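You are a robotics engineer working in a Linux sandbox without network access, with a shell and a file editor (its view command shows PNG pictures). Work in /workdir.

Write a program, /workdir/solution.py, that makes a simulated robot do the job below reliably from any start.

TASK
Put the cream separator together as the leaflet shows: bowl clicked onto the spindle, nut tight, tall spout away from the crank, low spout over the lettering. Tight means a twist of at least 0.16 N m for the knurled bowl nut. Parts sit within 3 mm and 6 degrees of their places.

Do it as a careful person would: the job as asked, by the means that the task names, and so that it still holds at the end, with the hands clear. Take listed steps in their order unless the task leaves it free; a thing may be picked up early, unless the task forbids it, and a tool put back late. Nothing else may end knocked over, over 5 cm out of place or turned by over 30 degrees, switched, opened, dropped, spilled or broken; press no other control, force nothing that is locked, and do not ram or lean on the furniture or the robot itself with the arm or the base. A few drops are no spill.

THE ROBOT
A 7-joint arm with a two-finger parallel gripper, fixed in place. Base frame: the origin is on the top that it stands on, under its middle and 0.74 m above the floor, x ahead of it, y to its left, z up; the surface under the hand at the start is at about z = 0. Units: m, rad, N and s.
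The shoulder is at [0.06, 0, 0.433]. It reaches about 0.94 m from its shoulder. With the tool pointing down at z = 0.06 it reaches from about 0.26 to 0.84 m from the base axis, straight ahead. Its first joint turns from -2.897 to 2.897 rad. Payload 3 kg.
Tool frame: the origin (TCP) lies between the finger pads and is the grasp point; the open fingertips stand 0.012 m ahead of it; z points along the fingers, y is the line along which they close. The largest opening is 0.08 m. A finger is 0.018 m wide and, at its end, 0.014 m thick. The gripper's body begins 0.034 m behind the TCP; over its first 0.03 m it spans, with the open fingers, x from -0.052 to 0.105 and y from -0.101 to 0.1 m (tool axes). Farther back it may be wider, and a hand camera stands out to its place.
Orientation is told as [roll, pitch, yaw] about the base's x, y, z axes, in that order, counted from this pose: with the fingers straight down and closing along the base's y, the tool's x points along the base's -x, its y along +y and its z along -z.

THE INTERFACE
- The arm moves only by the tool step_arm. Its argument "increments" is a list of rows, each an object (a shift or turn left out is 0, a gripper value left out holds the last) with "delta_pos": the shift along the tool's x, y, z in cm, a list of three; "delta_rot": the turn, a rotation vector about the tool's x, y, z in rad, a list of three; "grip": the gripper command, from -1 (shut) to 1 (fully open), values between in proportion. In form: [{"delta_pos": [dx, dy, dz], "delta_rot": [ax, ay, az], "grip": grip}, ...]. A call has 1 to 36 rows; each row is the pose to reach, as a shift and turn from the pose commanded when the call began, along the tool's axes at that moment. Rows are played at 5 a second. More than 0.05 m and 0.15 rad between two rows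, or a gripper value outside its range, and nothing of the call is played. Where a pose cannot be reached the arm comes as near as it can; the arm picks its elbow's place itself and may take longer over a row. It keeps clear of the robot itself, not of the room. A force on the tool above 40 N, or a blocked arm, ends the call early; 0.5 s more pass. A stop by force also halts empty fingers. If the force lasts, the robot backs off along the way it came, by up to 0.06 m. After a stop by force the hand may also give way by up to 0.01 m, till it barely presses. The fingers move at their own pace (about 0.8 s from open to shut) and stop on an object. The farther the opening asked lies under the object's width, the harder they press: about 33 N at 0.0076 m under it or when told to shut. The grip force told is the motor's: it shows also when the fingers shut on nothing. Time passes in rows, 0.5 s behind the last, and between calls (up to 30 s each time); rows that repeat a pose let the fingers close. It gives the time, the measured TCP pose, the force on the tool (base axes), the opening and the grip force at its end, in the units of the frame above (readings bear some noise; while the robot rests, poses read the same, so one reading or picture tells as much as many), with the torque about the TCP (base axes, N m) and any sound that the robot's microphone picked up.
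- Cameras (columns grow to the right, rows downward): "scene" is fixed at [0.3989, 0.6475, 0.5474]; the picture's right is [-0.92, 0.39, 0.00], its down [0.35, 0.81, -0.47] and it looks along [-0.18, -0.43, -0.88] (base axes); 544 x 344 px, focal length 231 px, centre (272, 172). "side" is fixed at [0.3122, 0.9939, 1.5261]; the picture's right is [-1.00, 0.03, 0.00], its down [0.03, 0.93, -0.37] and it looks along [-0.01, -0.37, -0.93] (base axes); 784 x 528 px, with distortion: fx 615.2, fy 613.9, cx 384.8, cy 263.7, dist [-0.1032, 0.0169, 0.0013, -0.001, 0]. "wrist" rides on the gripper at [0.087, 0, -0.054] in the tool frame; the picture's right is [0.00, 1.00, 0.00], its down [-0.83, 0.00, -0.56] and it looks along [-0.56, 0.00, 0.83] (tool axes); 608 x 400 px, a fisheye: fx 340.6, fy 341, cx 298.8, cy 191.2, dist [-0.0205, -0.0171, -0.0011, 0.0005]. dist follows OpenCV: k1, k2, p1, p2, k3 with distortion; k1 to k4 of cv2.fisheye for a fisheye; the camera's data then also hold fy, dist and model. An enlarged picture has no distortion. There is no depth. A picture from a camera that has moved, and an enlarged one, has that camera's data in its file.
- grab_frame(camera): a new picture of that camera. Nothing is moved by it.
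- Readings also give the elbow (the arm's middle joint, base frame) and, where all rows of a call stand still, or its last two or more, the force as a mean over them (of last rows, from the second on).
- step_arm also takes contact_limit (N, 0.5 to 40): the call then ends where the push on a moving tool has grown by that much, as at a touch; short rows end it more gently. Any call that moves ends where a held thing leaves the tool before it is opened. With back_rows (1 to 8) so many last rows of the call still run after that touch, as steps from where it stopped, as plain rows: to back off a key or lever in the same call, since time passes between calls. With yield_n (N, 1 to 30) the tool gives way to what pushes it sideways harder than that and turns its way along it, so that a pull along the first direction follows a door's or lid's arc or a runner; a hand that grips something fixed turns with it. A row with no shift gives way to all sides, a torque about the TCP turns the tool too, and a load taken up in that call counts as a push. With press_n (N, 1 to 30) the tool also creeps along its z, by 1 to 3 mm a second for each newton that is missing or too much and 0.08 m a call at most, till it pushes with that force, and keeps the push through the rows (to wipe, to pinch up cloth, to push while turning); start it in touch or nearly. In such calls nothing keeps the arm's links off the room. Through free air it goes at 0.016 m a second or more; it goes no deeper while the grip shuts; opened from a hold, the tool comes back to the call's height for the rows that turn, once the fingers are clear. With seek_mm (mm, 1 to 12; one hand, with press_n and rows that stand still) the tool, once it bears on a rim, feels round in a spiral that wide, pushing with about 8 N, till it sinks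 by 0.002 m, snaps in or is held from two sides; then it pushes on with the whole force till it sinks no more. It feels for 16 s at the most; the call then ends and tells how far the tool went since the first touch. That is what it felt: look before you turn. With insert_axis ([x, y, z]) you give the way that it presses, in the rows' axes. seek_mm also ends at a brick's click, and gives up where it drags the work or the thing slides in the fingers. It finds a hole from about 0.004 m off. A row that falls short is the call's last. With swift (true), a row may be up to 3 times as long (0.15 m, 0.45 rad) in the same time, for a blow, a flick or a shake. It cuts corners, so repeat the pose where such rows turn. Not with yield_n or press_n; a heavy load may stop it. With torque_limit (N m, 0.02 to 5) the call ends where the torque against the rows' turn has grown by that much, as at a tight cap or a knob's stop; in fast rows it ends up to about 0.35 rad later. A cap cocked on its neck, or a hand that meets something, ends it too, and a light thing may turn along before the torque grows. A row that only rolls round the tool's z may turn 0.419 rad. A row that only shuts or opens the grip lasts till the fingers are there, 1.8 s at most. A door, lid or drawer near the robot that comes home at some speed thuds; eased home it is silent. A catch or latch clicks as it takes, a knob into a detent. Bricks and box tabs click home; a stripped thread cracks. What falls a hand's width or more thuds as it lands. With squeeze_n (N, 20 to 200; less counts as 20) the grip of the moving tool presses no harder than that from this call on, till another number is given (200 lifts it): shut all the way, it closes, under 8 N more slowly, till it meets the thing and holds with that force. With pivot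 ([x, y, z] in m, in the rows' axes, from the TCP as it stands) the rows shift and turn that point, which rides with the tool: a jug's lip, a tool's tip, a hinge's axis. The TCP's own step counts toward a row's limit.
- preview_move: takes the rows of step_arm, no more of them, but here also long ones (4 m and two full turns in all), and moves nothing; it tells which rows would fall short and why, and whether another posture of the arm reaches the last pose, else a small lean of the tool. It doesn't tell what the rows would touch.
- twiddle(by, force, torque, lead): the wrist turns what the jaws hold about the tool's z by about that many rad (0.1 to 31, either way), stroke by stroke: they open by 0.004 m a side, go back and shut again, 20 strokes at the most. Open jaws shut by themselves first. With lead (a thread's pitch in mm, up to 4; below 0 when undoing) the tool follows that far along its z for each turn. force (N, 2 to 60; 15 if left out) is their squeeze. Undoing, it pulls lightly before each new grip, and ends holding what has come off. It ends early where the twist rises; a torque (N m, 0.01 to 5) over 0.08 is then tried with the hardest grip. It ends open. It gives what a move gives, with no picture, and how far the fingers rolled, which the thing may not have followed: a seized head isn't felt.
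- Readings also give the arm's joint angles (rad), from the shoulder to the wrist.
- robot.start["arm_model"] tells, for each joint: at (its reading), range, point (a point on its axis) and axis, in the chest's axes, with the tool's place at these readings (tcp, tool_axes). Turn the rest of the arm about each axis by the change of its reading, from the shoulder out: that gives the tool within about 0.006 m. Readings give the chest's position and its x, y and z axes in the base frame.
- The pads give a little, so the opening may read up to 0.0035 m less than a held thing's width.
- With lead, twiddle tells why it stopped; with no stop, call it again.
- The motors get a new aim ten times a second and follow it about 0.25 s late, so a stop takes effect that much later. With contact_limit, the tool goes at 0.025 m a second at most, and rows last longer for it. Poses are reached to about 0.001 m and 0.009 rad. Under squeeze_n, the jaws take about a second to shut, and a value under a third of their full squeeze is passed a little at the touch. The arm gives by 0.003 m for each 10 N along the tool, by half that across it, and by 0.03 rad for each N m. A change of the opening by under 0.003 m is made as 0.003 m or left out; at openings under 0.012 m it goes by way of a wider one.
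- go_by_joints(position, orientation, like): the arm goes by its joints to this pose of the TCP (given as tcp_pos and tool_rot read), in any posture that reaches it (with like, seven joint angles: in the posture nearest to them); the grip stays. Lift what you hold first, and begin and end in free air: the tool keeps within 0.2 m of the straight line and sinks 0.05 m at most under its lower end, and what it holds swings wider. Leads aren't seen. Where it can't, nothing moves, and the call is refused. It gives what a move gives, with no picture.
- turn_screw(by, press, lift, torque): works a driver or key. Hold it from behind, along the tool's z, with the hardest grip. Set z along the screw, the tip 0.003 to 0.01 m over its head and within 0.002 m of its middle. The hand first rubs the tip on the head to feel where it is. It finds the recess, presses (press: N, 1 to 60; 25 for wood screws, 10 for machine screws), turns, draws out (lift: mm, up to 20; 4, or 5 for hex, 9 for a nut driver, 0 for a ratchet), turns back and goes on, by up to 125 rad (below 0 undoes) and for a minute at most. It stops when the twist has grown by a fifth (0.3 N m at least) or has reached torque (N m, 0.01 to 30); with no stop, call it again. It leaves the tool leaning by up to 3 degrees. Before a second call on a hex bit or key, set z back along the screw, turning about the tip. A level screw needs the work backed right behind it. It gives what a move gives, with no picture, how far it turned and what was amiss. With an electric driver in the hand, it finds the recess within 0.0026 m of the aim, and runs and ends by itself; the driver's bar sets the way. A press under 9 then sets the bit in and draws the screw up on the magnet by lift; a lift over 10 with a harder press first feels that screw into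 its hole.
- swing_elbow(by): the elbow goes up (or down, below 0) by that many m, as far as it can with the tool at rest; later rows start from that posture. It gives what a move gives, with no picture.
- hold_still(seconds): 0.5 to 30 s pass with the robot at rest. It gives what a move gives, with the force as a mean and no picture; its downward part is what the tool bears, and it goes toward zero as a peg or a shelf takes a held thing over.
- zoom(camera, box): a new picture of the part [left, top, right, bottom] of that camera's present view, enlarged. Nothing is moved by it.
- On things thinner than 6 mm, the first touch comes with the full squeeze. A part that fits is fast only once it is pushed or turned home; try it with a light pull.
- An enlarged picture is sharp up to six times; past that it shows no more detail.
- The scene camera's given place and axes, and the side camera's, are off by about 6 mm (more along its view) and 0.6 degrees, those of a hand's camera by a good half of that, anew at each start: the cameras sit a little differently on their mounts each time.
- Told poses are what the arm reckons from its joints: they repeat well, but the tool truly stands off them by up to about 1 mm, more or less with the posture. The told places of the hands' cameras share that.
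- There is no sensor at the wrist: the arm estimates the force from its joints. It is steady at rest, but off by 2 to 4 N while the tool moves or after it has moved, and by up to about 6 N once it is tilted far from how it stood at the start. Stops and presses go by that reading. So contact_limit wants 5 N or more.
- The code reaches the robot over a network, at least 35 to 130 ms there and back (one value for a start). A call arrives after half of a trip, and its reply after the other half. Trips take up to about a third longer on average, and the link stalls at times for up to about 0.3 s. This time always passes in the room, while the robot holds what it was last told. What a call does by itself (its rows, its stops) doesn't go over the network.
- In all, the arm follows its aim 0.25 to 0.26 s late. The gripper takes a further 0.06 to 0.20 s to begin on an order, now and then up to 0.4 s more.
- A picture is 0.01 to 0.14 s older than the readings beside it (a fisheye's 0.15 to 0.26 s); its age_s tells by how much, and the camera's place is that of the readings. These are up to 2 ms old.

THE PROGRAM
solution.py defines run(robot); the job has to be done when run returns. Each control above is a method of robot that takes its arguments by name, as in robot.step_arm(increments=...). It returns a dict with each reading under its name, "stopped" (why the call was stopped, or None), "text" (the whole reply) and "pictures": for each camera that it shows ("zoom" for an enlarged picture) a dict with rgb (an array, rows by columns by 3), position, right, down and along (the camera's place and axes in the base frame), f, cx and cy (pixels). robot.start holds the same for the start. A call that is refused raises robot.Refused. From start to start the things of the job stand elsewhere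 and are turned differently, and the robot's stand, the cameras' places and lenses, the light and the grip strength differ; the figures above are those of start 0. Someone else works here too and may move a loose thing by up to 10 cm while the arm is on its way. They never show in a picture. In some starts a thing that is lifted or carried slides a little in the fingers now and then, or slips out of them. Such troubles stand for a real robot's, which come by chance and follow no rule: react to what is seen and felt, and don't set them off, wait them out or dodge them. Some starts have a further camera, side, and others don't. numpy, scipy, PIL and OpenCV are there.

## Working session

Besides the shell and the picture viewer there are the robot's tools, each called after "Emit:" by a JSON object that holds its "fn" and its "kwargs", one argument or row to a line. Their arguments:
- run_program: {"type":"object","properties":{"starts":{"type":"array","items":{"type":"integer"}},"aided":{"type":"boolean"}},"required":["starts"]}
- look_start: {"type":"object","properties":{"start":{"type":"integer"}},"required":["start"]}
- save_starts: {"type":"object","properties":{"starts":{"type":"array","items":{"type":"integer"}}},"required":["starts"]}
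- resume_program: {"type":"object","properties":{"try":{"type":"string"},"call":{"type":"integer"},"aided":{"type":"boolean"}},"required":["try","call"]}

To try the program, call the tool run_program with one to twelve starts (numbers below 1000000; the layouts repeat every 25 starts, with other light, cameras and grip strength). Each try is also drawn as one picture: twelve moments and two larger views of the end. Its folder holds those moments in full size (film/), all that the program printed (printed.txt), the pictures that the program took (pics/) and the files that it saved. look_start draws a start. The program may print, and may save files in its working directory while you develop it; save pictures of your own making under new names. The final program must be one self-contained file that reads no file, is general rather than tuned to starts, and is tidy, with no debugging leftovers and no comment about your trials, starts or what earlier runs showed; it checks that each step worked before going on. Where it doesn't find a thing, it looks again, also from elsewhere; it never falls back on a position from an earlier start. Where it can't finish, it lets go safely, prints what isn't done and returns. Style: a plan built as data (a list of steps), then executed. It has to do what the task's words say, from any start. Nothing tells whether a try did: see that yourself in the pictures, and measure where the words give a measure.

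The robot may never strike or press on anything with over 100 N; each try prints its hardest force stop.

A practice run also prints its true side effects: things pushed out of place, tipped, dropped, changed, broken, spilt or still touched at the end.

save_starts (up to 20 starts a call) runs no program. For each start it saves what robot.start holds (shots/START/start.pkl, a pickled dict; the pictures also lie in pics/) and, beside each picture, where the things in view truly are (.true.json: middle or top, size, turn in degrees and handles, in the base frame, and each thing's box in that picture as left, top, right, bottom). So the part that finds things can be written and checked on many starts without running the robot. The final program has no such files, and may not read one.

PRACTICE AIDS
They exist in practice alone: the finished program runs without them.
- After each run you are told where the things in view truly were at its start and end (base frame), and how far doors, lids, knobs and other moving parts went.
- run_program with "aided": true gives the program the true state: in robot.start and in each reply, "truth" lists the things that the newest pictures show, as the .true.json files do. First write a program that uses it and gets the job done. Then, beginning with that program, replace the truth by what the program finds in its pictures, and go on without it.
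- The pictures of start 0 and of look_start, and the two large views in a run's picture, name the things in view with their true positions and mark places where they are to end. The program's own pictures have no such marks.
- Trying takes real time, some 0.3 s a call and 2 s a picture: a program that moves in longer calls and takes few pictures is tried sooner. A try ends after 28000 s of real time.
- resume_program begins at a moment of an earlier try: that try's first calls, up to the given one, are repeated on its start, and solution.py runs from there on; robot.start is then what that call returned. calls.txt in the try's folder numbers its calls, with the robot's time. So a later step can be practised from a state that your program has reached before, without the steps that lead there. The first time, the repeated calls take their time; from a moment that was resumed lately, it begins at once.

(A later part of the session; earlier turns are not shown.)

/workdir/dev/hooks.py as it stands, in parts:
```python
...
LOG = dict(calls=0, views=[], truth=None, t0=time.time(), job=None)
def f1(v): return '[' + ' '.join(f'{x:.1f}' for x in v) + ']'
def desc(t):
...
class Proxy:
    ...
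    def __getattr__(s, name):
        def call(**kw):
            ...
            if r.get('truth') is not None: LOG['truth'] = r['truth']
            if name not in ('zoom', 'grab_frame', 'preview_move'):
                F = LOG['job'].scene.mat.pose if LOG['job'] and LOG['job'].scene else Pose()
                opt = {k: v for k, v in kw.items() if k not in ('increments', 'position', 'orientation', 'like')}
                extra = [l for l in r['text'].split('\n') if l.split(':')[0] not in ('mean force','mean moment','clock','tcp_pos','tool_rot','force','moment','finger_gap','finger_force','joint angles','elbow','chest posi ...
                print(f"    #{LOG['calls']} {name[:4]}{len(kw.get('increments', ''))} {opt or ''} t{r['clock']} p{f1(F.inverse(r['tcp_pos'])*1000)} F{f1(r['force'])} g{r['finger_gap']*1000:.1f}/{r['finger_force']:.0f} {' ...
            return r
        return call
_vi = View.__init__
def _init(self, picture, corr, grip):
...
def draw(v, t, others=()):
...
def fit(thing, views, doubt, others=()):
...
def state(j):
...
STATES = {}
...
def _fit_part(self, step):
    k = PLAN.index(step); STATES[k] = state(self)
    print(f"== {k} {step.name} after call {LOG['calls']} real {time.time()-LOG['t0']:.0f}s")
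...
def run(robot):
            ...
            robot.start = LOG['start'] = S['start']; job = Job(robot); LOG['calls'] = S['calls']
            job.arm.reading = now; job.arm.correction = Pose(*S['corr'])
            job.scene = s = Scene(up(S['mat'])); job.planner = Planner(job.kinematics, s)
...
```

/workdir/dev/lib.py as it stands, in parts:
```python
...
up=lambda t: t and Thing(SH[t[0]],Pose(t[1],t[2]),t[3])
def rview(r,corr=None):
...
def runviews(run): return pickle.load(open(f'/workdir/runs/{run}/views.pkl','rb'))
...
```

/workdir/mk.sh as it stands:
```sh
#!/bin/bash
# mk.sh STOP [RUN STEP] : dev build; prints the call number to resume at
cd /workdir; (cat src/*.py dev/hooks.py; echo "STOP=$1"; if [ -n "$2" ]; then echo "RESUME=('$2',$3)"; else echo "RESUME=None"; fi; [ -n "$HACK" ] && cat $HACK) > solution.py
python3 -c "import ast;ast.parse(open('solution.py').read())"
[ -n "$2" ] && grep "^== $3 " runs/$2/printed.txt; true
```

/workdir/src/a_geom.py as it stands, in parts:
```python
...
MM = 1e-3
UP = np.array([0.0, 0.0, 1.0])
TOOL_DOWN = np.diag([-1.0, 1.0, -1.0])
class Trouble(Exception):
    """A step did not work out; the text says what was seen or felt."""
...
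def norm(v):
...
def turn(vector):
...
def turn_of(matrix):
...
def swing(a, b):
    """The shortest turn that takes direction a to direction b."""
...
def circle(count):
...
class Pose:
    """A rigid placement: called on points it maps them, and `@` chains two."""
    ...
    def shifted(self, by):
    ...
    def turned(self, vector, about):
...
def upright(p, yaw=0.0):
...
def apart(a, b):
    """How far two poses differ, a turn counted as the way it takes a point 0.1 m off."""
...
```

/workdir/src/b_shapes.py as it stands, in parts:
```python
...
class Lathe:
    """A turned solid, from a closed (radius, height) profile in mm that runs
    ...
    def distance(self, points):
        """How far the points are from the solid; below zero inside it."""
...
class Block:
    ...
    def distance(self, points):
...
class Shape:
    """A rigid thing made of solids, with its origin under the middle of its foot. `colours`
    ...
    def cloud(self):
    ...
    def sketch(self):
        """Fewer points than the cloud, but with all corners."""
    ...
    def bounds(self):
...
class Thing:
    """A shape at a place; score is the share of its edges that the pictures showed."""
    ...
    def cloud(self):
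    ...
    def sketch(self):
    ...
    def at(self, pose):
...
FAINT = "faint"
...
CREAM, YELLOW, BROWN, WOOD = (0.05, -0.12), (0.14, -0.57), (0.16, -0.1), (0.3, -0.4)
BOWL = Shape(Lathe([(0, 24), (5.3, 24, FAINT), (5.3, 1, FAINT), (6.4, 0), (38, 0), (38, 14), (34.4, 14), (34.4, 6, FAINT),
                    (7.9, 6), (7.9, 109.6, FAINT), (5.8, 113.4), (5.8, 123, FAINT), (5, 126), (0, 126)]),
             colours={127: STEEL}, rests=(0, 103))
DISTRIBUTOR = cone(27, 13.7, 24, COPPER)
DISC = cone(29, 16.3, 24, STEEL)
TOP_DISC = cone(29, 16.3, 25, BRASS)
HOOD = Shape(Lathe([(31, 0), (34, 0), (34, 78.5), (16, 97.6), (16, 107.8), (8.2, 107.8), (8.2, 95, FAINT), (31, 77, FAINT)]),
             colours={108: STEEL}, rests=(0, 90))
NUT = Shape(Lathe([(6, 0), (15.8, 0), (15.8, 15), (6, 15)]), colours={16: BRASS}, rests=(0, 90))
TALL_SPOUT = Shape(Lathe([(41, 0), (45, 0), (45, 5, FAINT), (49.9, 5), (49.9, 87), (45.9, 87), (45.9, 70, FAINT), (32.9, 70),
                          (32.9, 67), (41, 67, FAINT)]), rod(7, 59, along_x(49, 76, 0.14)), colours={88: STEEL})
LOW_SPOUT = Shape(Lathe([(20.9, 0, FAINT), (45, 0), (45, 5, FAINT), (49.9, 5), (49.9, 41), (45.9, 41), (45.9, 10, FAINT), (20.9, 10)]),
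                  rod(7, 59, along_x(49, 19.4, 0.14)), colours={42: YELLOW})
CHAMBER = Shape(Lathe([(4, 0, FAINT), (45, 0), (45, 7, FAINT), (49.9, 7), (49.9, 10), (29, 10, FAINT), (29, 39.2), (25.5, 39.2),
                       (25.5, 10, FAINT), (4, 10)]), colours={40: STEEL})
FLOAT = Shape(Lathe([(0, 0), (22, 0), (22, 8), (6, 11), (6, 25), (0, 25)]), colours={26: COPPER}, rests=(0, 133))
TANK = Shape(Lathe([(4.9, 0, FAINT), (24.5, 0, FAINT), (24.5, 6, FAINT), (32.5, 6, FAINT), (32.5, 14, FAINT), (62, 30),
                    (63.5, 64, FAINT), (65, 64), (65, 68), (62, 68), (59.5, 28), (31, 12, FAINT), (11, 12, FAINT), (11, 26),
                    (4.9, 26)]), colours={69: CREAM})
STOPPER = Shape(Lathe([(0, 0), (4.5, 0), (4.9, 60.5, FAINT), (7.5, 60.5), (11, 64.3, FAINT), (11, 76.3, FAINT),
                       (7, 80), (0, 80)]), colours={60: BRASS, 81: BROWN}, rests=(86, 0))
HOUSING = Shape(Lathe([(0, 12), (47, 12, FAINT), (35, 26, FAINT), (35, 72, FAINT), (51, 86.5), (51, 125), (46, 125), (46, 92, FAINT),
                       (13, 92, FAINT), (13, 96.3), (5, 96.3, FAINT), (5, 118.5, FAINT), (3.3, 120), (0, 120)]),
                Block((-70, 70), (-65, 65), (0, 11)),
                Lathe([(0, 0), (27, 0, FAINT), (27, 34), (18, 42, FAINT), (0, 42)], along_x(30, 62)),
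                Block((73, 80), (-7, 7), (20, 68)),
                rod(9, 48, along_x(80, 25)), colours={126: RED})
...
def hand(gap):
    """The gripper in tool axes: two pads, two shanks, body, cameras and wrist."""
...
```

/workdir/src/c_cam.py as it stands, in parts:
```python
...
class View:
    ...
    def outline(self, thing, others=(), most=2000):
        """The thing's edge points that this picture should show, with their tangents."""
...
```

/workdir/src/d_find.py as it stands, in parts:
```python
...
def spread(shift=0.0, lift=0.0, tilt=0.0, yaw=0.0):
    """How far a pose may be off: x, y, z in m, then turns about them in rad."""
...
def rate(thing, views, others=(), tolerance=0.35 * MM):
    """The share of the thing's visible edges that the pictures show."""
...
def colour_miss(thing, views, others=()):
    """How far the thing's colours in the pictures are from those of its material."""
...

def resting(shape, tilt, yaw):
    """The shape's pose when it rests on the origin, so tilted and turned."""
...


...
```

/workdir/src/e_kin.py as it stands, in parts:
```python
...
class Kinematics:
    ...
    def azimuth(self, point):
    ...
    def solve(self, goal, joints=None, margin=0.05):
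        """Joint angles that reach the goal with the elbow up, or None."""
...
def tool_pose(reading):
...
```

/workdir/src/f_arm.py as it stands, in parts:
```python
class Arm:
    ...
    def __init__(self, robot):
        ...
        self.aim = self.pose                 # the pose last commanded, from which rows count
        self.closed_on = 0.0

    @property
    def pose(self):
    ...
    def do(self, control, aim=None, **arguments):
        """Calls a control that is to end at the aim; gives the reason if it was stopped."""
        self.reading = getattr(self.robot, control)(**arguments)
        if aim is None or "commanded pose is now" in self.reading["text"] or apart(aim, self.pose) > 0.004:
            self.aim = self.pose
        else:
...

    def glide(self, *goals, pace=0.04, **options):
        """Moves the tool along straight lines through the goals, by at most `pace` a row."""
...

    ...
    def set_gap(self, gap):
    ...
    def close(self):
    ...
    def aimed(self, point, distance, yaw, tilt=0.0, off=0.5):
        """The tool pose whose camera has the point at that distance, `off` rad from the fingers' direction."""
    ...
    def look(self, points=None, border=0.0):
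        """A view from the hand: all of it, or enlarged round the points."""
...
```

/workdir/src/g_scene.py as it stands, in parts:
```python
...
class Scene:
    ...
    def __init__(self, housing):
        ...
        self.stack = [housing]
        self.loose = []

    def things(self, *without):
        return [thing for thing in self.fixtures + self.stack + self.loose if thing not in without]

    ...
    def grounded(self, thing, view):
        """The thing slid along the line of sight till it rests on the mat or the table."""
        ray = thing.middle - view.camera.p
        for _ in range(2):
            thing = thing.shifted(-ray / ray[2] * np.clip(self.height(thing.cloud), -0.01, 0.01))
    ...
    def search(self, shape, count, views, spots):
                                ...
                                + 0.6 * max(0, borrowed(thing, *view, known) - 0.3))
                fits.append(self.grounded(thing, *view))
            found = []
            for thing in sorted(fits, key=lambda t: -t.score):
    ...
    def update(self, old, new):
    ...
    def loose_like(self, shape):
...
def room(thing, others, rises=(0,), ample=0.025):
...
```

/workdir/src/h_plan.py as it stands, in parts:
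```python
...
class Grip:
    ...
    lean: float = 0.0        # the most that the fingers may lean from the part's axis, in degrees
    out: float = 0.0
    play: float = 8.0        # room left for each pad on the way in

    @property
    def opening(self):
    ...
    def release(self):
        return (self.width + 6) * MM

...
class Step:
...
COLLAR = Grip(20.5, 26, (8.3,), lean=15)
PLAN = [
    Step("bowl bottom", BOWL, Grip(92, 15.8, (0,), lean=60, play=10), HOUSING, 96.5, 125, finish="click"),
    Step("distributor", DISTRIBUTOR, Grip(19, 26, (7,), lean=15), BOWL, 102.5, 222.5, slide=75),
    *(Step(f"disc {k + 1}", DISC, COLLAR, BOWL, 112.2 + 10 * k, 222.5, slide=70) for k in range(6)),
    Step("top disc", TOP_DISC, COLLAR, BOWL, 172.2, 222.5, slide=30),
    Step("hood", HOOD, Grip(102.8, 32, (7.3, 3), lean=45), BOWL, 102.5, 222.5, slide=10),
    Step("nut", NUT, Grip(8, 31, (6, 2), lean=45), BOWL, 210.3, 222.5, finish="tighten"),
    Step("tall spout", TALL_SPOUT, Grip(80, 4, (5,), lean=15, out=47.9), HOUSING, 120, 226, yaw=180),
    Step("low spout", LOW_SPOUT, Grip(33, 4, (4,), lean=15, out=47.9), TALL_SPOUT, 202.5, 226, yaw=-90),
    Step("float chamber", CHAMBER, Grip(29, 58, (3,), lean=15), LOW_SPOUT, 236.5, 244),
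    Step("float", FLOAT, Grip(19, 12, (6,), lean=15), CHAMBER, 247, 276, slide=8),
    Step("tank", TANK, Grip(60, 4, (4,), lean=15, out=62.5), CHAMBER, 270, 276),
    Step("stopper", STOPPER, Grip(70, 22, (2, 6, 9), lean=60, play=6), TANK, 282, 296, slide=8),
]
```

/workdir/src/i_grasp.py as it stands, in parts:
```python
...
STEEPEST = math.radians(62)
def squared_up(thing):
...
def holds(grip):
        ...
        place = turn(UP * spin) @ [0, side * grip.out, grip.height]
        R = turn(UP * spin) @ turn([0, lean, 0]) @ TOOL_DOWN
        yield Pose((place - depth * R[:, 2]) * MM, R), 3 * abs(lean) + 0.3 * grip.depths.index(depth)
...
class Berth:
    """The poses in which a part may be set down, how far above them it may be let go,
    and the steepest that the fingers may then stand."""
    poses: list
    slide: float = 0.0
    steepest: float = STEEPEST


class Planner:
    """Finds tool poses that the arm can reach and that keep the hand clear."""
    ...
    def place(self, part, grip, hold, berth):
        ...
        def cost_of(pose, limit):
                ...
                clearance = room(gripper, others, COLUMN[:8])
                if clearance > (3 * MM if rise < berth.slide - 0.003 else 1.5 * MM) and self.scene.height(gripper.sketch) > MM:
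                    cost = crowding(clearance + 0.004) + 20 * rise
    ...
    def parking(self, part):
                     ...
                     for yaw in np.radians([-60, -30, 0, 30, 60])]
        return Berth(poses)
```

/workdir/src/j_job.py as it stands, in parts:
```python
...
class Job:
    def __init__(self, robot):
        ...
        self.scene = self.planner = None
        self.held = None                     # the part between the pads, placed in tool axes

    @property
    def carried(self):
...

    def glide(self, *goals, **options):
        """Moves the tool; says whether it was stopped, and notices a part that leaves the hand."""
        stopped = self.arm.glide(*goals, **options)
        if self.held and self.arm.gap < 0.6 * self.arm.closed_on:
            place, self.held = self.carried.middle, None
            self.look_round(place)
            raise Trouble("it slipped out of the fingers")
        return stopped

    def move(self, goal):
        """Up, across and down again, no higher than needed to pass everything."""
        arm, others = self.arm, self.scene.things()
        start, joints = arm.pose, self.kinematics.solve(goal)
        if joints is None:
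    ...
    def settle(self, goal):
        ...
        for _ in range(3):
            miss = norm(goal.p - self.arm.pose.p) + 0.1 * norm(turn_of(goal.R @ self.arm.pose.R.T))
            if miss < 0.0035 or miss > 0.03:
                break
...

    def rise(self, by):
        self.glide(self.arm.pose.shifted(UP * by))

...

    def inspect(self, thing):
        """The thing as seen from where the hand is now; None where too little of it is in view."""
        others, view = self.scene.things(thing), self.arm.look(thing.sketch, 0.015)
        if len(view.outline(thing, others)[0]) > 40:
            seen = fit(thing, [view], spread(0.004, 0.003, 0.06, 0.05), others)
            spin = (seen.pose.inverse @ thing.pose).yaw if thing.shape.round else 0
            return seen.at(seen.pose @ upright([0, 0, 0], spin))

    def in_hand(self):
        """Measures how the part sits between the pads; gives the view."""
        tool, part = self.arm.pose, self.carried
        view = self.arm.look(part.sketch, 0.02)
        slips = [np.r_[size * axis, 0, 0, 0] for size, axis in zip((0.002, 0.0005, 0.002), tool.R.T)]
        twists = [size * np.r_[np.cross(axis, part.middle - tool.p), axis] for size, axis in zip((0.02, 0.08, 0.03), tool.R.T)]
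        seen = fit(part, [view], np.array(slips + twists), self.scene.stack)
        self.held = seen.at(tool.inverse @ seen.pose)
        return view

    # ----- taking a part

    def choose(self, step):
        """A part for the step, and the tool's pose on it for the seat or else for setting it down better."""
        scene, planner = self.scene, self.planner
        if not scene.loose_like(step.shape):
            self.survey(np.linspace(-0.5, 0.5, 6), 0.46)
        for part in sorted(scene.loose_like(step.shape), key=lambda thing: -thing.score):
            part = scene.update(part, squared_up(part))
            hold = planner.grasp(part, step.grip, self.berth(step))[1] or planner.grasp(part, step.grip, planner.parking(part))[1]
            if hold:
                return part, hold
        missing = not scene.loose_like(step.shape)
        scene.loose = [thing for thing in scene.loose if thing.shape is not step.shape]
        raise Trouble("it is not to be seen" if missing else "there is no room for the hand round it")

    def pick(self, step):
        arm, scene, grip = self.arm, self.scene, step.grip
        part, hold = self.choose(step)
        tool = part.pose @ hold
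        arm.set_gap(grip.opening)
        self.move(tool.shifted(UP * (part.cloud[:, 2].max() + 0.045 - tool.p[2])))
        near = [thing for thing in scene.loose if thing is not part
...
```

```bash
cd /workdir && python3 - <<'E'
p='/workdir/src/f_arm.py'; s=open(p).read()
s=s.replace('''if aim is None or "commanded pose is now" in self.reading["text"] or apart(aim, self.pose) > 0.004:''','''if aim is None or self.reading["stopped"] or apart(aim, self.pose) > 0.004:''')
s=s.replace('''        self.closed_on = 0.0
''','''        self.closed_on = 0.0
        self.heard = ""
''')
s=s.replace('''        self.reading = getattr(self.robot, control)(**arguments)
''','''        self.reading = getattr(self.robot, control)(**arguments)
        self.heard += "".join(line for line in self.reading["text"].splitlines() if line.startswith("heard"))
''')
open(p,'w').write(s)

p='/workdir/src/h_plan.py'; s=open(p).read()
s=s.replace('''    play: float = 8.0        # room left for each pad on the way in
''','''    play: float = 8.0        # room left for each pad on the way in
    slack: float = 3.0       # and on the way out
''').replace("return (self.width + 6) * MM","return (self.width + 2 * self.slack) * MM")
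i=s.index('PLAN = [')
s=s[:i]+'''PLAN = [
    Step("bowl bottom", BOWL, Grip(92, 15.8, (0,), lean=60, play=10), HOUSING, 96.5, 125, finish="click"),
    Step("distributor", DISTRIBUTOR, Grip(19, 26, (7,), lean=15), BOWL, 102.3, 222.5, slide=75),
    *(Step(f"disc {k + 1}", DISC, COLLAR, BOWL, 112 + 10 * k, 222.5, slide=70) for k in range(6)),
    Step("top disc", TOP_DISC, COLLAR, BOWL, 172, 222.5, slide=30),
    Step("hood", HOOD, Grip(104.2, 32, (8.7,), lean=45), BOWL, 102.3, 222.5, slide=10),
    Step("nut", NUT, Grip(8, 31, (6, 2, 9), lean=45), BOWL, 210.2, 222.5, finish="tighten"),
    Step("tall spout", TALL_SPOUT, Grip(80, 4, (5,), lean=15, out=47.9), HOUSING, 118.3, 226, yaw=180),
    Step("low spout", LOW_SPOUT, Grip(33, 4, (4,), lean=15, out=47.9), TALL_SPOUT, 198.2, 226, yaw=-90),
    Step("float chamber", CHAMBER, Grip(29, 58, (3,), lean=15), LOW_SPOUT, 232.2, 240),
    Step("float", FLOAT, Grip(20, 12, (7,), lean=15, slack=1.6), CHAMBER, 242.2, 272, slide=8),
    Step("tank", TANK, Grip(60, 4, (4,), lean=15, out=62.5), CHAMBER, 265.5, 272),
    Step("stopper", STOPPER, Grip(70, 22, (2, 6, 9), lean=60, play=6), TANK, 277.5, 292),
]
'''
open(p,'w').write(s)

p='/workdir/src/g_scene.py'; s=open(p).read()
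s=s.replace('''        """The thing slid along the line of sight till it rests on the mat or the table."""
        ray = thing.middle - view.camera.p
''','''        """The thing stood straight if nothing could tilt it, and slid along the line of sight till it rests."""
        ray = thing.middle - view.camera.p
        over_mat = self.mat.distance(thing.sketch * [1, 1, 0] + 0.005 * UP) < 0
        if thing.pose.tilt < 0.2 and over_mat.all() == over_mat.any():
            thing = thing.at(thing.pose.turned(turn_of(swing(thing.pose.axis, UP)), thing.middle))
''')
s=s.replace('''        self.loose = []

''','''        self.loose = []
        self.mirages = []                    # finds that a closer look did not bear out

''')
s=s.replace('''                fits.append(self.grounded(thing, *view))
''','''                if any(other.shape is shape and norm(other.middle - thing.middle) < 0.02 for other in self.mirages):
                    thing.score -= 0.15
                fits.append(self.grounded(thing, *view))
''')
open(p,'w').write(s)

p='/workdir/src/i_grasp.py'; s=open(p).read()
s=s.replace("if clearance > (3 * MM if rise < berth.slide - 0.003 else 1.5 * MM) and","if clearance > (berth.clearance if rise < berth.slide - 0.003 else MM) and")
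s=s.replace('''    steepest: float = STEEPEST

''','''    steepest: float = STEEPEST
    clearance: float = 3 * MM

''')
s=s.replace("        return Berth(poses)","        return Berth(poses, 0.008)")
s=s.replace('''    """The poses in which a part may be set down, how far above them it may be let go,
    and the steepest that the fingers may then stand."""''','''    """The poses in which a part may be set down, how far above them it may be let go,
    the steepest that the fingers may then stand, and the room that they should have."""''')
open(p,'w').write(s)

p='/workdir/src/j_job.py'; s=open(p).read()
a=s.index('    def glide(self'); b=s.index('    def move(self')
s=s[:a]+'''    def glide(self, *goals, **options):
        """Moves the tool; says whether it was stopped, and notices a part that leaves the hand."""
        stopped = self.arm.glide(*goals, **options)
        if self.held and self.arm.gap < 0.6 * self.arm.closed_on:
            self.astray, self.held = self.carried, None
            raise Trouble("it slipped out of the fingers")
        return stopped

'''+s[b:]
s=s.replace('''        self.held = None                     # the part between the pads, placed in tool axes
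''','''        self.held = None                     # the part between the pads, placed in tool axes
        self.astray = None                   # a part that has left the hand and has not been seen since
''')
s=s.replace('''            miss = norm(goal.p - self.arm.pose.p) + 0.1 * norm(turn_of(goal.R @ self.arm.pose.R.T))
            if miss < 0.0035 or miss > 0.03:''','''            miss = apart(goal, self.arm.pose)
            if miss < 0.003 or miss > 0.03:''')
s=s.replace("start, joints = arm.pose, self.kinematics.solve(goal)","start, joints = arm.aim, self.kinematics.solve(goal)")
s=s.replace("self.glide(self.arm.pose.shifted(UP * by))","self.glide(self.arm.aim.shifted(UP * by), **options)").replace("def rise(self, by):","def rise(self, by, **options):")
a=s.index('    def inspect(self')
s=s[:a]+'''    def inspect(self, thing):
        """The thing as seen from where the hand is now; None where too little of it is in view."""
        others, view = self.scene.things(thing), self.arm.look(thing.sketch, 0.02)
        if len(view.outline(thing, others)[0]) < 40:
            return None
        seen = fit(thing, [view], spread(0.004, 0.003, 0.06, 0.05), others)
        if seen.score < 0.6:
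            seen = max(seen, fit(thing, [view], spread(0.01, 0.005, 0.15, 0.2), others), key=lambda t: t.score)
        seen.score -= max(0, colour_miss(seen, [view], others) - 0.25)
        return like_spun(seen, thing)

    def in_hand(self, *more):
        """Measures how the part sits between the pads; gives the view, which also takes in further points."""
        tool, part = self.arm.pose, self.carried
        view = self.arm.look(np.vstack([part.sketch, *more]), 0.02)
        slips = [np.r_[size * axis, 0, 0, 0] for size, axis in zip((0.002, 0.0005, 0.002), tool.R.T)]
        twists = [size * np.r_[np.cross(axis, part.middle - tool.p), axis] for size, axis in zip((0.02, 0.08, 0.03), tool.R.T)]
        doubt = np.array(slips + twists)
        seen = fit(part, [view], doubt, self.scene.stack)
        if seen.score < 0.65:
            seen = max(seen, fit(part, [view], 3 * doubt, self.scene.stack), key=lambda t: t.score)
        self.held = seen.at(tool.inverse @ like_spun(seen, part).pose)
        return view

    # ----- taking a part

    def look_closely(self, part, gripper):
        """Corrects the places of the part and of what stands close to it or to the gripper."""
        scene = self.scene
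        near = [thing for thing in scene.loose if thing is not part
                and min(room(gripper, [thing], COLUMN[:5]), room(part, [thing]) + 0.008) < 0.015]
        for thing in near + [part]:
            seen = self.inspect(thing)
            if seen and seen.score > 0.45:
                seen = scene.update(thing, seen)
            elif thing is part or seen and seen.score < 0.2:
                scene.loose.remove(thing)
                scene.mirages.append(thing)
                self.look_round(thing.middle)
                raise Trouble("things are not where they were")
        return seen

    def approach(self, step):
        """Hovers over a part for the step; gives it, and the tool's pose on it for the seat or else for a new hold."""
        scene, planner, grip = self.scene, self.planner, step.grip
        if not scene.loose_like(step.shape):
            self.survey(np.linspace(-0.5, 0.5, 6), 0.46)
        if not scene.loose_like(step.shape):
            raise Trouble("it is not to be seen")
        for part in sorted(scene.loose_like(step.shape), key=lambda thing: -thing.score):
            for second_look in (False, True, True):
                part = scene.update(part, squared_up(part))
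                hold = planner.grasp(part, grip, self.berth(step))[1] or planner.grasp(part, grip, planner.parking(part))[1]
                if second_look and not hold:
                    break
                self.arm.set_gap(grip.opening if hold else 0.08)
                if hold:
                    tool = part.pose @ hold
                    self.move(tool.shifted(UP * (part.cloud[:, 2].max() + 0.045 - tool.p[2])))
                else:
                    tool = upright(part.middle) @ Pose(R=TOOL_DOWN)
                    self.move(self.over(part.middle, 0.3))
                part = self.look_closely(part, Thing(hand(grip.opening), tool))
                if hold and planner.pick_cost(part, grip, hold, np.inf) < np.inf:
                    return part, hold
        raise Trouble("there is no room for the hand round it")

    def pick(self, step):
        arm, grip = self.arm, step.grip
        part, hold = self.approach(step)
        tool = part.pose @ hold
        self.glide(tool.shifted((arm.aim.p - tool.p) * UP), tool.shifted(UP * 0.022))
        if not self.lower(tool, 0.002):
            self.look_round(part.middle)
            raise Trouble("the fingers met something on the way down")
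        shift = self.planner.way_out(part, Thing(hand(grip.width * MM), tool))
        arm.close()
        if not -0.004 < arm.gap - grip.width * MM < 0.003 or arm.gap < MM:
            arm.set_gap(grip.opening)
            self.look_round(part.middle)
            raise Trouble("the fingers did not close on it as they should")
        self.scene.loose.remove(part)
        self.held = part.at(hold.inverse)
        if shift.any():
            self.glide(arm.aim.shifted(UP * 0.002), arm.aim.shifted(UP * 0.002 + shift), pace=0.005)
        self.rise(0.04, pace=0.014)
        self.in_hand()

    # ----- setting a part down

    def base(self, step):
        return next(thing for thing in self.scene.stack if thing.shape is step.onto)

    def seat(self, step, base=None):
        housing, base = self.scene.stack[0].pose, (base or self.base(step)).pose
        mouth = base(UP * (housing.p[2] + step.entry * MM - base.p[2]))
        return upright([*mouth[:2], housing.p[2] + step.seat * MM], housing.yaw + math.radians(step.yaw or 0))

    def berth(self, step, yaws=None):
        yaws = [0] if step.yaw is not None else circle(12) if yaws is None else yaws
        return Berth([self.seat(step) @ upright([0, 0, 0], yaw) for yaw in yaws], step.slide * MM,
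                     0.1 if step.finish == "tighten" else STEEPEST + 0.1, step.grip.slack * MM)

    def holding(self, pose):
        """The tool's pose that puts the held part at this one."""
        return pose @ self.held.pose.inverse

    def lower(self, goal, within, beyond=0.0):
        """Goes down gently to the goal, or to a touch `beyond` it; says whether the tool got within so much."""
        for _ in range(5):
            before = self.arm.pose.p[2]
            self.glide(goal.shifted(-UP * beyond), contact_limit=6)
            if self.arm.pose.p[2] < goal.p[2] + within:
                return True
            if self.arm.pose.p[2] > before - 0.001:
                break
        return False

    def let_go(self, grip):
        self.astray, self.held = self.carried, None
        self.arm.set_gap(grip.release)
        self.rise(0.055, pace=0.02)
        self.arm.set_gap(0.07)

    def park(self, grip):
        """Sets the held part down on a free stretch of the mat."""
        goal = self.planner.place(self.held, grip, self.held.pose.inverse, self.planner.parking(self.carried))[1]
        if goal is None:
            raise Trouble("no way to set it down")
        self.move(self.holding(goal.shifted(UP * 0.025)))
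        self.in_hand()
        self.lower(self.holding(goal), 0.002, 0.003)
        self.let_go(grip)
        self.scene.loose.append(self.astray)
        self.astray = None

    def line_up(self, step):
        """Holds the part over its seat; gives the pose at which to let go, or None if the hold does not allow it."""
        yaws = None
        for _ in range(4):
            goal = self.planner.place(self.held, step.grip, self.held.pose.inverse, self.berth(step, yaws))[1]
            if goal is None:
                if yaws is None:
                    return None
                yaws = None
                continue
            seat, base = self.seat(step), self.base(step)
            yaws = [goal.yaw - seat.yaw]
            over = goal.shifted(UP * (seat.p[2] + (step.entry - step.seat + 20) * MM - goal.p[2]))
            self.move(self.holding(over))
            view = self.in_hand(base.sketch[base.sketch[:, 2] > over.p[2] - 0.04])
            seen = fit(base, [view], spread(0.001, 0.0004, 0.002, 0.002), [self.carried] + self.scene.stack[len(self.scene.stack):])
            print("  base", f1((self.seat(step, seen).p - seat.p) * 1000), round(seen.score, 2))
            if apart(self.carried.pose, over) < 0.006:
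                return goal
        raise Trouble("it will not stay still in the fingers")

    def insert(self, step, goal):
        """Lowers the lined-up part to the goal."""
        seat = self.seat(step)
        above = goal.shifted(UP * (seat.p[2] + (step.entry - step.seat + 5) * MM - goal.p[2]))
        self.glide(self.holding(above))
        if step.finish == "tighten":
            goal = above.shifted(-UP * 0.006)
        within = 0.012 if step.finish == "click" else 0.0025
        if not self.lower(self.holding(goal), within, 0.003 if step.finish or goal.p[2] < seat.p[2] + MM else 0):
            self.in_hand()
            if self.carried.pose.p[2] > goal.p[2] + within:
                self.glide(self.holding(above))
                raise Trouble("it does not go down")

    def click(self, step):
        for force in (15, 25, 36):
            if "snap" not in self.arm.heard and "click" not in self.arm.heard:
                self.glide(self.holding(self.carried.pose.shifted(-UP * 0.02)), contact_limit=force)

    def tighten(self, step):
        for _ in range(6):
            if self.arm.do("twiddle", by=25, force=20, torque=0.25, lead=2):
                break

    def place(self, step):
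        goal = self.line_up(step)
        if goal is None:
            return self.park(step.grip)
        self.arm.heard = ""
        self.insert(step, goal)
        if step.finish:
            getattr(self, step.finish)(step)
        self.let_go(step.grip)

    def account_for(self, step):
        """Finds out where the part went that left the hand: onto its seat, or elsewhere."""
        scene, part, seat = self.scene, self.astray, self.seat(step)
        self.astray = None
        if norm((part.middle - seat.p)[:2]) > 0.1:
            return self.look_round(part.middle)
        seated = part.at(upright(seat.p, part.pose.yaw if step.yaw is None else seat.yaw))
        view = self.arm.look(np.vstack([seated.sketch, part.sketch]), 0.02)
        seen = max((fit(guess, [view], spread(0.0015, 0.004, 0.03, 0.05), scene.stack) for guess in (seated, part)),
                   key=lambda thing: thing.score)
        off = seated.pose.inverse @ seen.pose
        if seen.score > 0.5 and norm(off.p) < 0.003 and off.tilt < 0.06 and (step.yaw is None or abs(off.yaw) < 0.06):
            scene.stack.append(seen)
        elif seen.score > 0.5 and off.p[2] > -0.003:
            scene.loose.append(seen)
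            raise Trouble("it does not sit right")
        else:
            self.look_round(part.middle)
            raise Trouble("it is not on its seat")

    def fit_part(self, step):
        """Works at the step till the part is seen on its seat."""
        done = len(self.scene.stack) + 1
        for _ in range(12):
            try:
                if not self.held and not self.astray:
                    self.pick(step)
                if self.held:
                    self.place(step)
                if self.astray:
                    self.account_for(step)
            except Trouble as trouble:
                print(f"{step.name}: {trouble}")
            if len(self.scene.stack) == done:
                return
        raise Trouble("it would not go on")


def run(robot):
    job = Job(robot)
    job.find_housing()
    job.find_leaflet()
    job.survey()
    for step in PLAN:
        job.fit_part(step)
    job.rise(0.1)
'''
open(p,'w').write(s)

p='/workdir/src/d_find.py'; s=open(p).read()
s=s.replace('''def resting(shape''','''def like_spun(thing, model):
    """A round thing spun about its own axis to agree with the model."""
    spin = (thing.pose.inverse @ model.pose).yaw if thing.shape.round else 0
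    return thing.at(thing.pose @ upright([0, 0, 0], spin))


def resting(shape''')
open(p,'w').write(s)

p='/workdir/dev/hooks.py'; s=open(p).read()
s=s.replace("'chest axes',","'chest axes','stops so far',")
s=s.replace(".split('; the commanded pose now')[0]",".split('; the commanded pose')[0]")
s=s.replace("job.arm.reading = now;","job.arm.reading = now; job.arm.aim = job.arm.pose;")
open(p,'w').write(s)
E
./mk.sh 99 013_start4 14
```

```text
== 14 float after call 381 real 1491s
```

Emit:
{"fn": "resume_program", "kwargs": {
  "try": "013_start4",
  "call": 381,
  "aided": true
}}

```text
start 4: the program ran to its end; ended at 1150 s after 199 calls; force stops 2, the hardest at 40 N; side effects: none; picture: runs/015_start4/film.png
truly, at the start (base frame, m): copper distributor middle [0.22, -0.643, 0.022], turned -106.0 degrees; skimming disc middle [0.343, -0.501, 0.022], turned -44.0 degrees; skimming disc middle [0.41, -0.417, 0.022], turned 45.0 degrees; skimming disc middle [0.518, -0.376, 0.022], turned -50.0 degrees; skimming disc middle [0.577, -0.256, 0.022], turned 62.0 degrees; skimming disc middle [0.377, -0.056, 0.022], turned 13.0 degrees; skimming disc middle [0.664, -0.21, 0.022], turned -177.0 degrees; brass top disc middle [0.283, -0.544, 0.023], turned 45.0 degrees; bowl hood middle [0.238, -0.244, 0.064], turned 145.0 degrees; tall milk spout middle [0.102, -0.391, 0.054], turned -145.0 degrees; low cream spout middle [0.208, -0.476, 0.031], turned -135.0 degrees; float chamber middle [0.535, -0.083, 0.03], turned 127.0 degrees; copper float middle [0.83, -0.047, 0.023], turned -50.0 degrees; milk tank middle [0.677, 0.04, 0.044], turned 76.0 degrees; tank stopper middle [0.484, -0.004, 0.05], turned 45.0 degrees; bowl bottom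 middle [0.311, -0.361, 0.073], turned 45.0 degrees
truly, at the end (base frame, m): skimming disc middle [0.399, -0.215, 0.184], turned -36.0 degrees; skimming disc middle [0.399, -0.216, 0.174], turned -29.0 degrees; brass top disc middle [0.399, -0.215, 0.194], turned 82.0 degrees; bowl hood middle [0.399, -0.216, 0.166], turned -53.0 degrees; tall milk spout middle [0.379, -0.237, 0.172], turned -136.0 degrees; low cream spout middle [0.42, -0.237, 0.229], turned -44.0 degrees; float chamber middle [0.399, -0.217, 0.262], turned 77.0 degrees; copper float middle [0.4, -0.217, 0.265], turned -128.0 degrees; milk tank middle [0.4, -0.217, 0.307], turned 48.0 degrees; tank stopper middle [0.484, -0.004, 0.05], turned 45.0 degrees; bowl bottom middle [0.399, -0.216, 0.169], turned 41.0 degrees; knurled bowl nut middle [0.399, -0.216, 0.228], turned 109.0 degrees; separator leaflet middle [0.419, 0.236, 0.133], turned 48.0 degrees
seen
Traceback (most recent call last):
  File "solution.py", line 1578, in run
    for step in PLAN[RESUME[1]:]: job.fit_part(step)
                                  ~~~~~~~~~~~~^^^^^^
  File "solution.py", line 1565, in _fit_part
    return _fp(self, step)
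  File "solution.py", line 1480, in fit_part
    raise Trouble("it would not go on")
<run_path>.Trouble: it would not go on

------------------------------------------------------------------------------------------------------------------------------------------------------------------------------------------------------------------------------------------------------------------------------------------------------------------------------------------------------------------------------------------------------------------------------------------------------------------------------------------------------------------------------------------------------------------------------------------------------------------------------------------------------------------------------------------------------------------------------------------------------------------------------------------------------------------------------------------------------------------------------------------------------------------------------------------------------------------------------------------------------------------------------------------------------------------------------------------------------------------------------------------------------------------------------------------------------------------------------------------------------------------------------------------------------------------------------------------------------------------------------------------------------------------------------------------------------------------------------------------------------------------------------------------------------------------------------------------------------------------------------------------------------------------------------------------------------------------------------------------------------------------------------------------------------------------------------------------------------------------------------------------------------------------------------------------------------------------------------------------------------------------------------------------------------------------------------------------------------------------------------------------------------------------------------------done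 real 1732s
```

```bash
cd /workdir && grep -v '^     [A-Z]' runs/015_start4/printed.txt | cut -c1-170 | head -75
```

```text
== 14 float after call 381 real 1261s
  grasp (6.3s): cost 4.4 lean 0 tool tilt 1
    #382 step1  t814.7 p[-0.3 1.4 320.5] F[1.1 1.6 -2.1] g28.1/0 
    #383 step18  t818.9 p[409.3 -200.0 86.8] F[-0.8 3.4 -0.2] g28.1/0 
    #384 step2  t819.9 p[427.3 -188.9 61.3] F[1.2 1.4 0.7] g28.1/0 
  inspect@385: FLOAT [426.3 -181.7 -1.0] tilt 0.1 yaw 109 s0.83 err [0.5 -0.1 -1.8] true tilt 0 moved [-5.6 5.4 7.8]
    #386 step2  t821.3 p[426.4 -182.5 48.6] F[0.3 1.8 1.0] g28.1/0 
    #387 step1 {'contact_limit': 6} t822.9 p[425.7 -181.1 26.3] F[-0.8 2.4 -0.6] g28.1/0 
    #388 step1  t824.0 p[425.6 -181.1 26.3] F[-0.8 2.5 -0.8] g10.9/41 
    #389 step3  t825.2 p[426.1 -181.0 65.5] F[0.3 -0.1 0.0] g10.9/41 
  in_hand@390: FLOAT [426.9 -181.3 39.0] tilt 0.3 yaw 111 s0.56 err [0.7 -0.5 -0.8] true tilt 0 moved [0.8 0.2 0.5]
  in_hand@390: FLOAT [426.9 -181.3 39.0] tilt 0.2 yaw 110 s0.55 err [0.7 -0.5 -0.8] true tilt 0 moved [0.8 0.2 0.5]
    #391 step18  t830.0 p[19.8 -25.3 320.7] F[1.0 0.1 -0.8] g10.9/41 
    #392 step2  t830.9 p[0.8 0.8 318.5] F[2.0 1.8 -0.1] g10.9/41 
  in_hand@393: FLOAT [0.3 -0.8 292.0] tilt 0.2 yaw 30 s0.54 err [0.4 -0.9 -0.8] true tilt 0 moved [0.5 -0.7 -0.0]
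  in_hand@393: FLOAT [0.3 -0.8 292.0] tilt 0.2 yaw 30 s0.54 err [0.4 -0.9 -0.8] true tilt 0 moved [0.5 -0.7 -0.0]
  line_up@393: CHAMBER [0.2 0.2 231.5] tilt 0.2 yaw 33 s0.73 err [0.5 -0.2 -1.2] true tilt 0 moved [0.2 0.0 0.2]
  base [0.1 0.1 0.0] 0.73
    #394 step1  t832.3 p[-0.1 1.4 302.8] F[1.2 2.1 0.1] g10.9/41 
    #395 step1 {'contact_limit': 6} t834.7 p[1.2 1.2 268.0] F[0.7 1.9 0.7] g10.9/41 stopped in row 1: touch
    #396 step1  t836.3 p[0.8 1.5 267.8] F[0.5 1.6 0.6] g14.9/0 
    #397 step3  t837.5 p[0.7 2.2 323.5] F[1.4 2.1 -0.1] g14.9/0 
    #398 step1  t838.8 p[0.7 2.1 323.2] F[1.2 2.1 -0.1] g70.3/0 
== 15 tank after call 399 real 1325s
  grasp (0.1s): cost 0.2 lean 0 tool tilt 2
    #400 step1  t840.6 p[0.7 2.1 323.2] F[1.2 2.1 -0.3] g20.5/0 
    #401 step18  t844.8 p[365.0 -86.8 120.5] F[0.6 1.0 0.4] g20.5/0 
    #402 step2  t845.7 p[380.7 -79.3 106.2] F[1.2 2.9 2.2] g20.5/0 
  inspect@403: TANK [378.2 -11.9 -0.4] tilt 0.2 yaw 30 s0.80 err [0.0 -0.0 -0.8] true tilt 0 moved [-3.5 2.6 9.3]
    #404 step2  t847.1 p[379.1 -75.8 85.3] F[-1.3 1.6 1.2] g20.5/0 
    #405 step1 {'contact_limit': 6} t848.6 p[379.0 -75.3 63.0] F[-0.4 1.6 -0.7] g20.5/0 
    #406 step1  t849.7 p[380.0 -73.8 65.9] F[-1.7 3.9 4.3] g3.3/41 
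    #407 step3  t850.9 p[377.9 -73.6 102.6] F[1.5 0.6 -1.9] g2.6/41 
  in_hand@408: TANK [378.3 -18.6 28.2] tilt 5.8 yaw 32 s0.62 err [0.8 1.9 -3.3] true tilt 8 moved [2.8 -2.8 -10.1]
  in_hand@408: TANK [374.9 -21.4 31.6] tilt 7.7 yaw 28 s0.78 err [0.1 -0.9 -0.1] true tilt 8 moved [2.1 -5.6 -6.8]
    #409 step18  t855.8 p[-4.3 -68.9 354.7] F[-0.1 2.1 -3.4] g2.6/41 
    #410 step2  t856.8 p[-27.9 -53.7 355.4] F[0.4 1.0 -4.6] g2.6/41 
  in_hand@411: TANK [0.8 0.4 291.1] tilt 0.2 yaw -1 s0.78 err [-0.2 -0.6 -1.3] true tilt 0 moved [0.4 0.2 -0.8]
  line_up@411: CHAMBER [-0.7 0.7 231.5] tilt 0.1 yaw 33 s0.73 err [-0.4 -0.6 -1.3] true tilt 0 moved [-0.7 -0.3 0.1]
  base [-0.7 -0.3 0.0] 0.73
    #412 step1  t858.1 p[-28.5 -54.9 341.5] F[0.8 1.2 -3.1] g2.6/41 
    #413 step1 {'contact_limit': 6} t859.2 p[-28.5 -53.9 326.9] F[-1.3 0.6 -1.2] g2.6/41 
    #414 step1  t860.2 p[-28.5 -53.9 326.9] F[-0.9 0.9 1.1] g9.2/0 
    #415 step3  t861.4 p[-28.4 -53.7 381.9] F[-1.6 4.3 -2.3] g9.2/0 
    #416 step1  t862.7 p[-28.4 -53.7 381.9] F[-0.8 3.7 -2.0] g70.0/0 
    #418 step1  t864.1 p[-28.5 -53.3 412.1] F[-0.8 2.5 -2.5] g70.0/0 
    #419 step1  t865.0 p[-28.4 -53.4 411.8] F[-0.9 2.2 -2.2] g79.9/0 
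    #420 step12  t868.0 p[7.0 -27.5 367.2] F[-1.1 2.0 0.0] g79.9/0 
  look_round (6.7s): 
tank: it is not on its seat
    #422 step1  t869.7 p[6.9 -27.6 367.2] F[-1.0 2.1 0.2] g79.9/0 
    #423 step18  t873.9 p[-395.3 -60.7 377.9] F[0.3 2.3 -1.1] g79.9/0 
    #424 step6  t875.6 p[-517.0 5.2 376.3] F[-1.1 1.5 -0.2] g79.9/0 
    #426 step8  t877.9 p[-313.3 -4.8 377.1] F[-1.1 3.3 -0.2] g79.9/0 
    #428 step10  t880.6 p[-100.1 -9.4 377.7] F[-1.2 2.0 -0.8] g79.9/0 
    #430 step10  t883.3 p[113.3 -6.8 377.2] F[-1.4 0.8 -1.0] g79.9/0 
    #432 step7  t885.4 p[292.1 27.7 383.5] F[-0.2 -0.9 0.4] g79.9/0 
    #434 step7  t887.5 p[374.6 99.9 406.5] F[1.2 0.6 0.6] g79.9/0 
  survey (26.6s): 
tank: it is not to be seen
    #436 step1  t890.9 p[374.4 99.7 406.5] F[1.0 0.5 0.4] g79.9/0 
    #437 step18  t895.1 p[-74.3 -172.9 394.2] F[-0.3 3.7 -2.1] g79.9/0 
    #438 step16  t898.9 p[-517.1 5.1 375.7] F[0.9 3.2 -0.1] g79.9/0 
    #440 step12  t902.0 p[-313.7 -5.0 375.9] F[-0.3 1.6 -0.8] g79.9/0 
    #442 step10  t904.7 p[-99.6 -8.2 377.2] F[2.5 1.9 -0.9] g79.9/0 
    #444 step10  t907.4 p[113.9 -5.8 377.3] F[-0.1 0.5 -1.5] g79.9/0 
    #446 step7  t909.5 p[291.3 28.1 383.8] F[0.4 2.9 -0.2] g79.9/0 
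    #448 step7  t911.6 p[374.5 99.7 407.1] F[0.4 2.6 -0.9] g79.9/0 
  survey (32.6s): 
tank: it is not to be seen
    #450 step1  t915.1 p[374.4 99.4 407.0] F[0.3 2.9 -0.8] g79.9/0 
    #451 step18  t919.2 p[-111.4 -173.5 392.8] F[0.9 2.2 -1.1] g79.9/0 
    #452 step14  t922.6 p[-517.1 5.7 375.1] F[1.0 2.3 0.2] g79.9/0 
    #453 step1  t923.4 p[-517.2 3.1 378.0] F[0.3 1.7 -0.2] g79.9/0 
    #455 step12  t926.5 p[-312.9 -6.6 376.3] F[0.4 1.1 -0.3] g79.9/0 
```

```bash
cd /workdir && python3 mont.py tmp/m.jpg 3 520 runs/015_start4/o393_FLOAT.jpg runs/015_start4/o408_TANK.jpg runs/015_start4/o403_TANK.jpg
```

```text
(no output)
```

View /workdir/tmp/m.jpg

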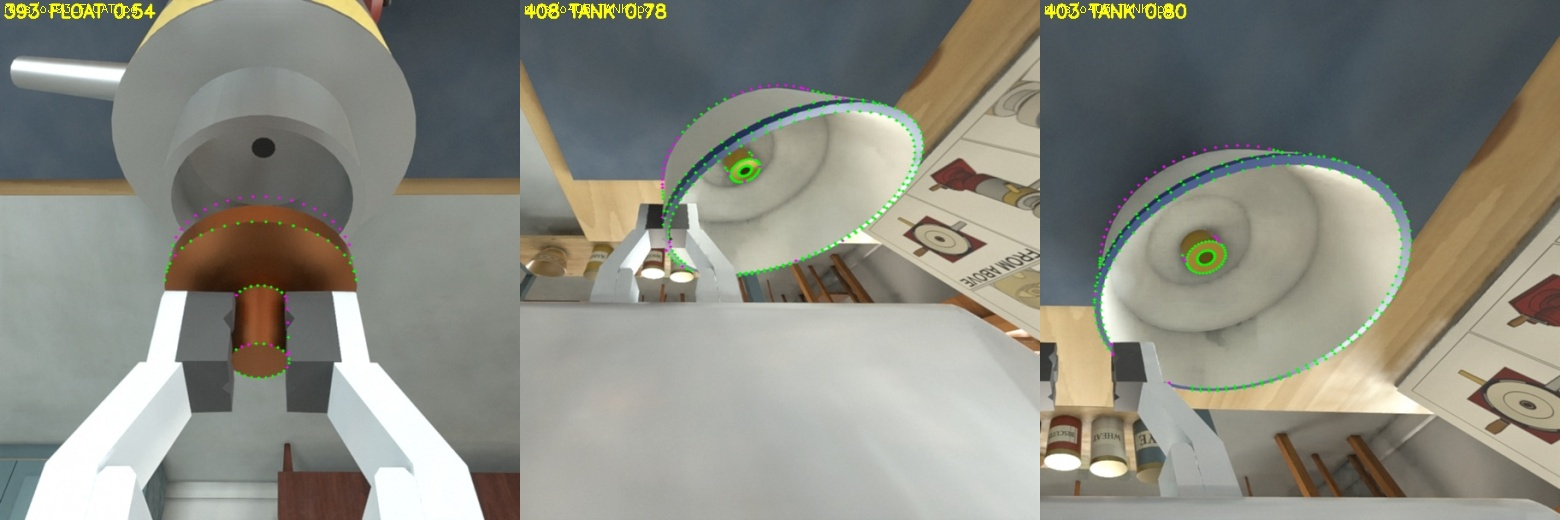

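```bash
cd /workdir && cat > tmp/t.py <<'E'
exec(open('dev/lib.py').read())
R=runviews('015_start4')
def sets(name):
    out=[]
    for r in R:
        fs=[f for f in r.get('fits',[]) if f['result'][0]==name]
        if fs: out.append((rview(r),up(max(fs,key=lambda f:f['result'][3])['result'])))
    return out
def tune2(make,x,S,steps=(2,1,0.5,0.25)):
    x=np.array(x,float)
    for st in steps:
        f=lambda x: (lambda sh: np.mean([rate(Thing(sh,t.pose),[v],tolerance=max(st*0.5,0.25)*MM) for v,t in S]))(make(x))
        best=f(x)
        for it in range(4):
            imp=False
            for i in range(len(x)):
                for d in (-st,st):
                    y=x.copy(); y[i]+=d; s=f(y)
                    if s>best+1e-4: best,x,imp=s,y,True
            if not imp: break
    print(np.round(x,1),round(best,3)); return x
S=sets('FLOAT'); print(len(S))
tune2(lambda x: Shape(Lathe([(0,0),(12,0,FAINT),(22,x[0]),(22,x[1]),(6,x[2]),(6,25),(0,25)])),[3,8,11],S)
S=sets('TANK'); print(len(S))
tune2(lambda x: Shape(Lathe([(4.9, 0, FAINT), (24.5, 0, FAINT), (24.5, 6, FAINT), (32.5, 6, FAINT), (32.5, 14, FAINT), (x[0], x[1]),(64, 64, FAINT), (65, x[2]), (65, 68), (x[3], 68), (x[4], x[5]), (x[6], x[7]), (11, 12, FAINT), (11, 26),(4.9, 26)])),[60,28,64,62,57,28,31,12],S)
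E
python3 tmp/t.py
```

```text
3
[ 3.  8. 11.] 0.766
3
[60.  27.8 64.2 62.  59.  25.8 33.  12. ] 0.849
```

```bash
cd /workdir && python3 - <<'E'
p='/workdir/src/b_shapes.py'; s=open(p).read()
s=s.replace("Lathe([(0, 0), (22, 0), (22, 8), (6, 11), (6, 25), (0, 25)])","Lathe([(0, 0), (16, 0, FAINT), (22, 3), (22, 8), (6, 11), (6, 25), (0, 25)])")
a=s.index("TANK = Shape"); b=s.index("STOPPER = Shape")
s=s[:a]+'''TANK = Shape(Lathe([(4.9, 0, FAINT), (24.5, 0, FAINT), (24.5, 9, FAINT), (33, 9, FAINT), (60, 27.8), (64.5, 64.2), (65, 68),
                    (62, 68), (57.3, 30, FAINT), (33, 12, FAINT), (11, 12, FAINT), (11, 26), (4.9, 26)]), colours={69: CREAM})
'''+s[b:]
open(p,'w').write(s)
p='/workdir/src/h_plan.py'; s=open(p).read()
s=s.replace("    out: float = 0.0\n","    out: float = 0.0\n    flare: float = 0.0       # how far that wall leans outward, in degrees\n")
s=s.replace("out=62.5), CHAMBER, 265.5, 272)","out=62.5, flare=7.1), CHAMBER, 262.5, 272)").replace("TANK, 277.5, 292","TANK, 274.5, 289")
open(p,'w').write(s)
p='/workdir/src/i_grasp.py'; s=open(p).read()
s=s.replace("R = turn(UP * spin) @ turn([0, lean, 0]) @ TOOL_DOWN","R = turn(UP * spin) @ turn([-side * math.radians(grip.flare), 0, 0]) @ turn([0, lean, 0]) @ TOOL_DOWN")
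open(p,'w').write(s)
p='/workdir/src/j_job.py'; s=open(p).read()
a=s.index("    def account_for"); b=s.index("    def fit_part")
s=s[:a]+'''    def account_for(self, step):
        """Finds out where the part went that left the hand: onto its seat, or elsewhere."""
        scene, part, seat = self.scene, self.astray, self.seat(step)
        self.astray = None
        if norm((part.middle - seat.p)[:2]) > 0.1:
            return self.look_round(part.middle)
        seated = part.at(upright(seat.p, part.pose.yaw if step.yaw is None else seat.yaw))
        views, rim = [], part.shape.bounds[1][1]
        for yaw in (None, 0.0, 1.2):
            if yaw is not None:
                self.move(self.arm.aimed(seated.middle, 0.25, self.kinematics.azimuth(seat.p) + yaw))
            views.append(self.arm.look(np.vstack([seated.sketch, part.sketch]), 0.02))
            seen = max((fit(guess, views, spread(0.0015, 0.004, 0.03, 0.05), scene.stack) for guess in (seated, part)),
                       key=lambda thing: thing.score)
            off = seated.pose.inverse @ seen.pose
            print("  seat", desc(seen), "off", f1(off.p * 1000)); draw(views[-1], seen, scene.stack)
            if (seen.score > 0.5 and norm(off.p[:2]) < 0.0028 and -0.005 < off.p[2] < 0.0022
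                    and off.tilt < min(0.08, 0.0018 / rim) and (step.yaw is None or abs(off.yaw) < 0.06)):
                return scene.stack.append(seen)
        if seen.score > 0.5 and off.p[2] > -0.005:
            scene.loose.append(seen)
            raise Trouble("it does not sit right")
        self.look_round(part.middle)
        raise Trouble("it is not on its seat")

'''+s[b:]
open(p,'w').write(s)
p='/workdir/dev/hooks.py'; s=open(p).read()
s=s.replace('''            if name not in ('zoom', 'grab_frame', 'preview_move'):
''','''            if name not in ('zoom', 'grab_frame', 'preview_move'):
                now = tool_pose(r); cmd = LOG.get('cmd')
                if name == 'step_arm' and cmd and not r['stopped']:
                    row = kw['increments'][-1]; cmd = cmd @ Pose(np.array(row.get('delta_pos', [0,0,0]))/100, turn(row.get('delta_rot', [0,0,0])))
                elif name == 'go_by_joints': cmd = tool_pose(dict(tcp_pos=kw['position'], tool_rot=kw['orientation']))
                else: cmd = now
                LOG['cmd'] = cmd; E = f"e{f1((now.p-cmd.p)*1000)}r{norm(turn_of(now.R@cmd.R.T))*1000:.0f}"
''')
s=s.replace("F{f1(r['force'])} g","{E} F{f1(r['force'])} g")
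s=s.replace("    k = PLAN.index(step); STATES[k] = state(self)","    k = PLAN.index(step); STATES[k] = state(self); LOG['fails'] = 0")
open(p,'w').write(s)
E
./mk.sh 99
```

```text
(no output)
```

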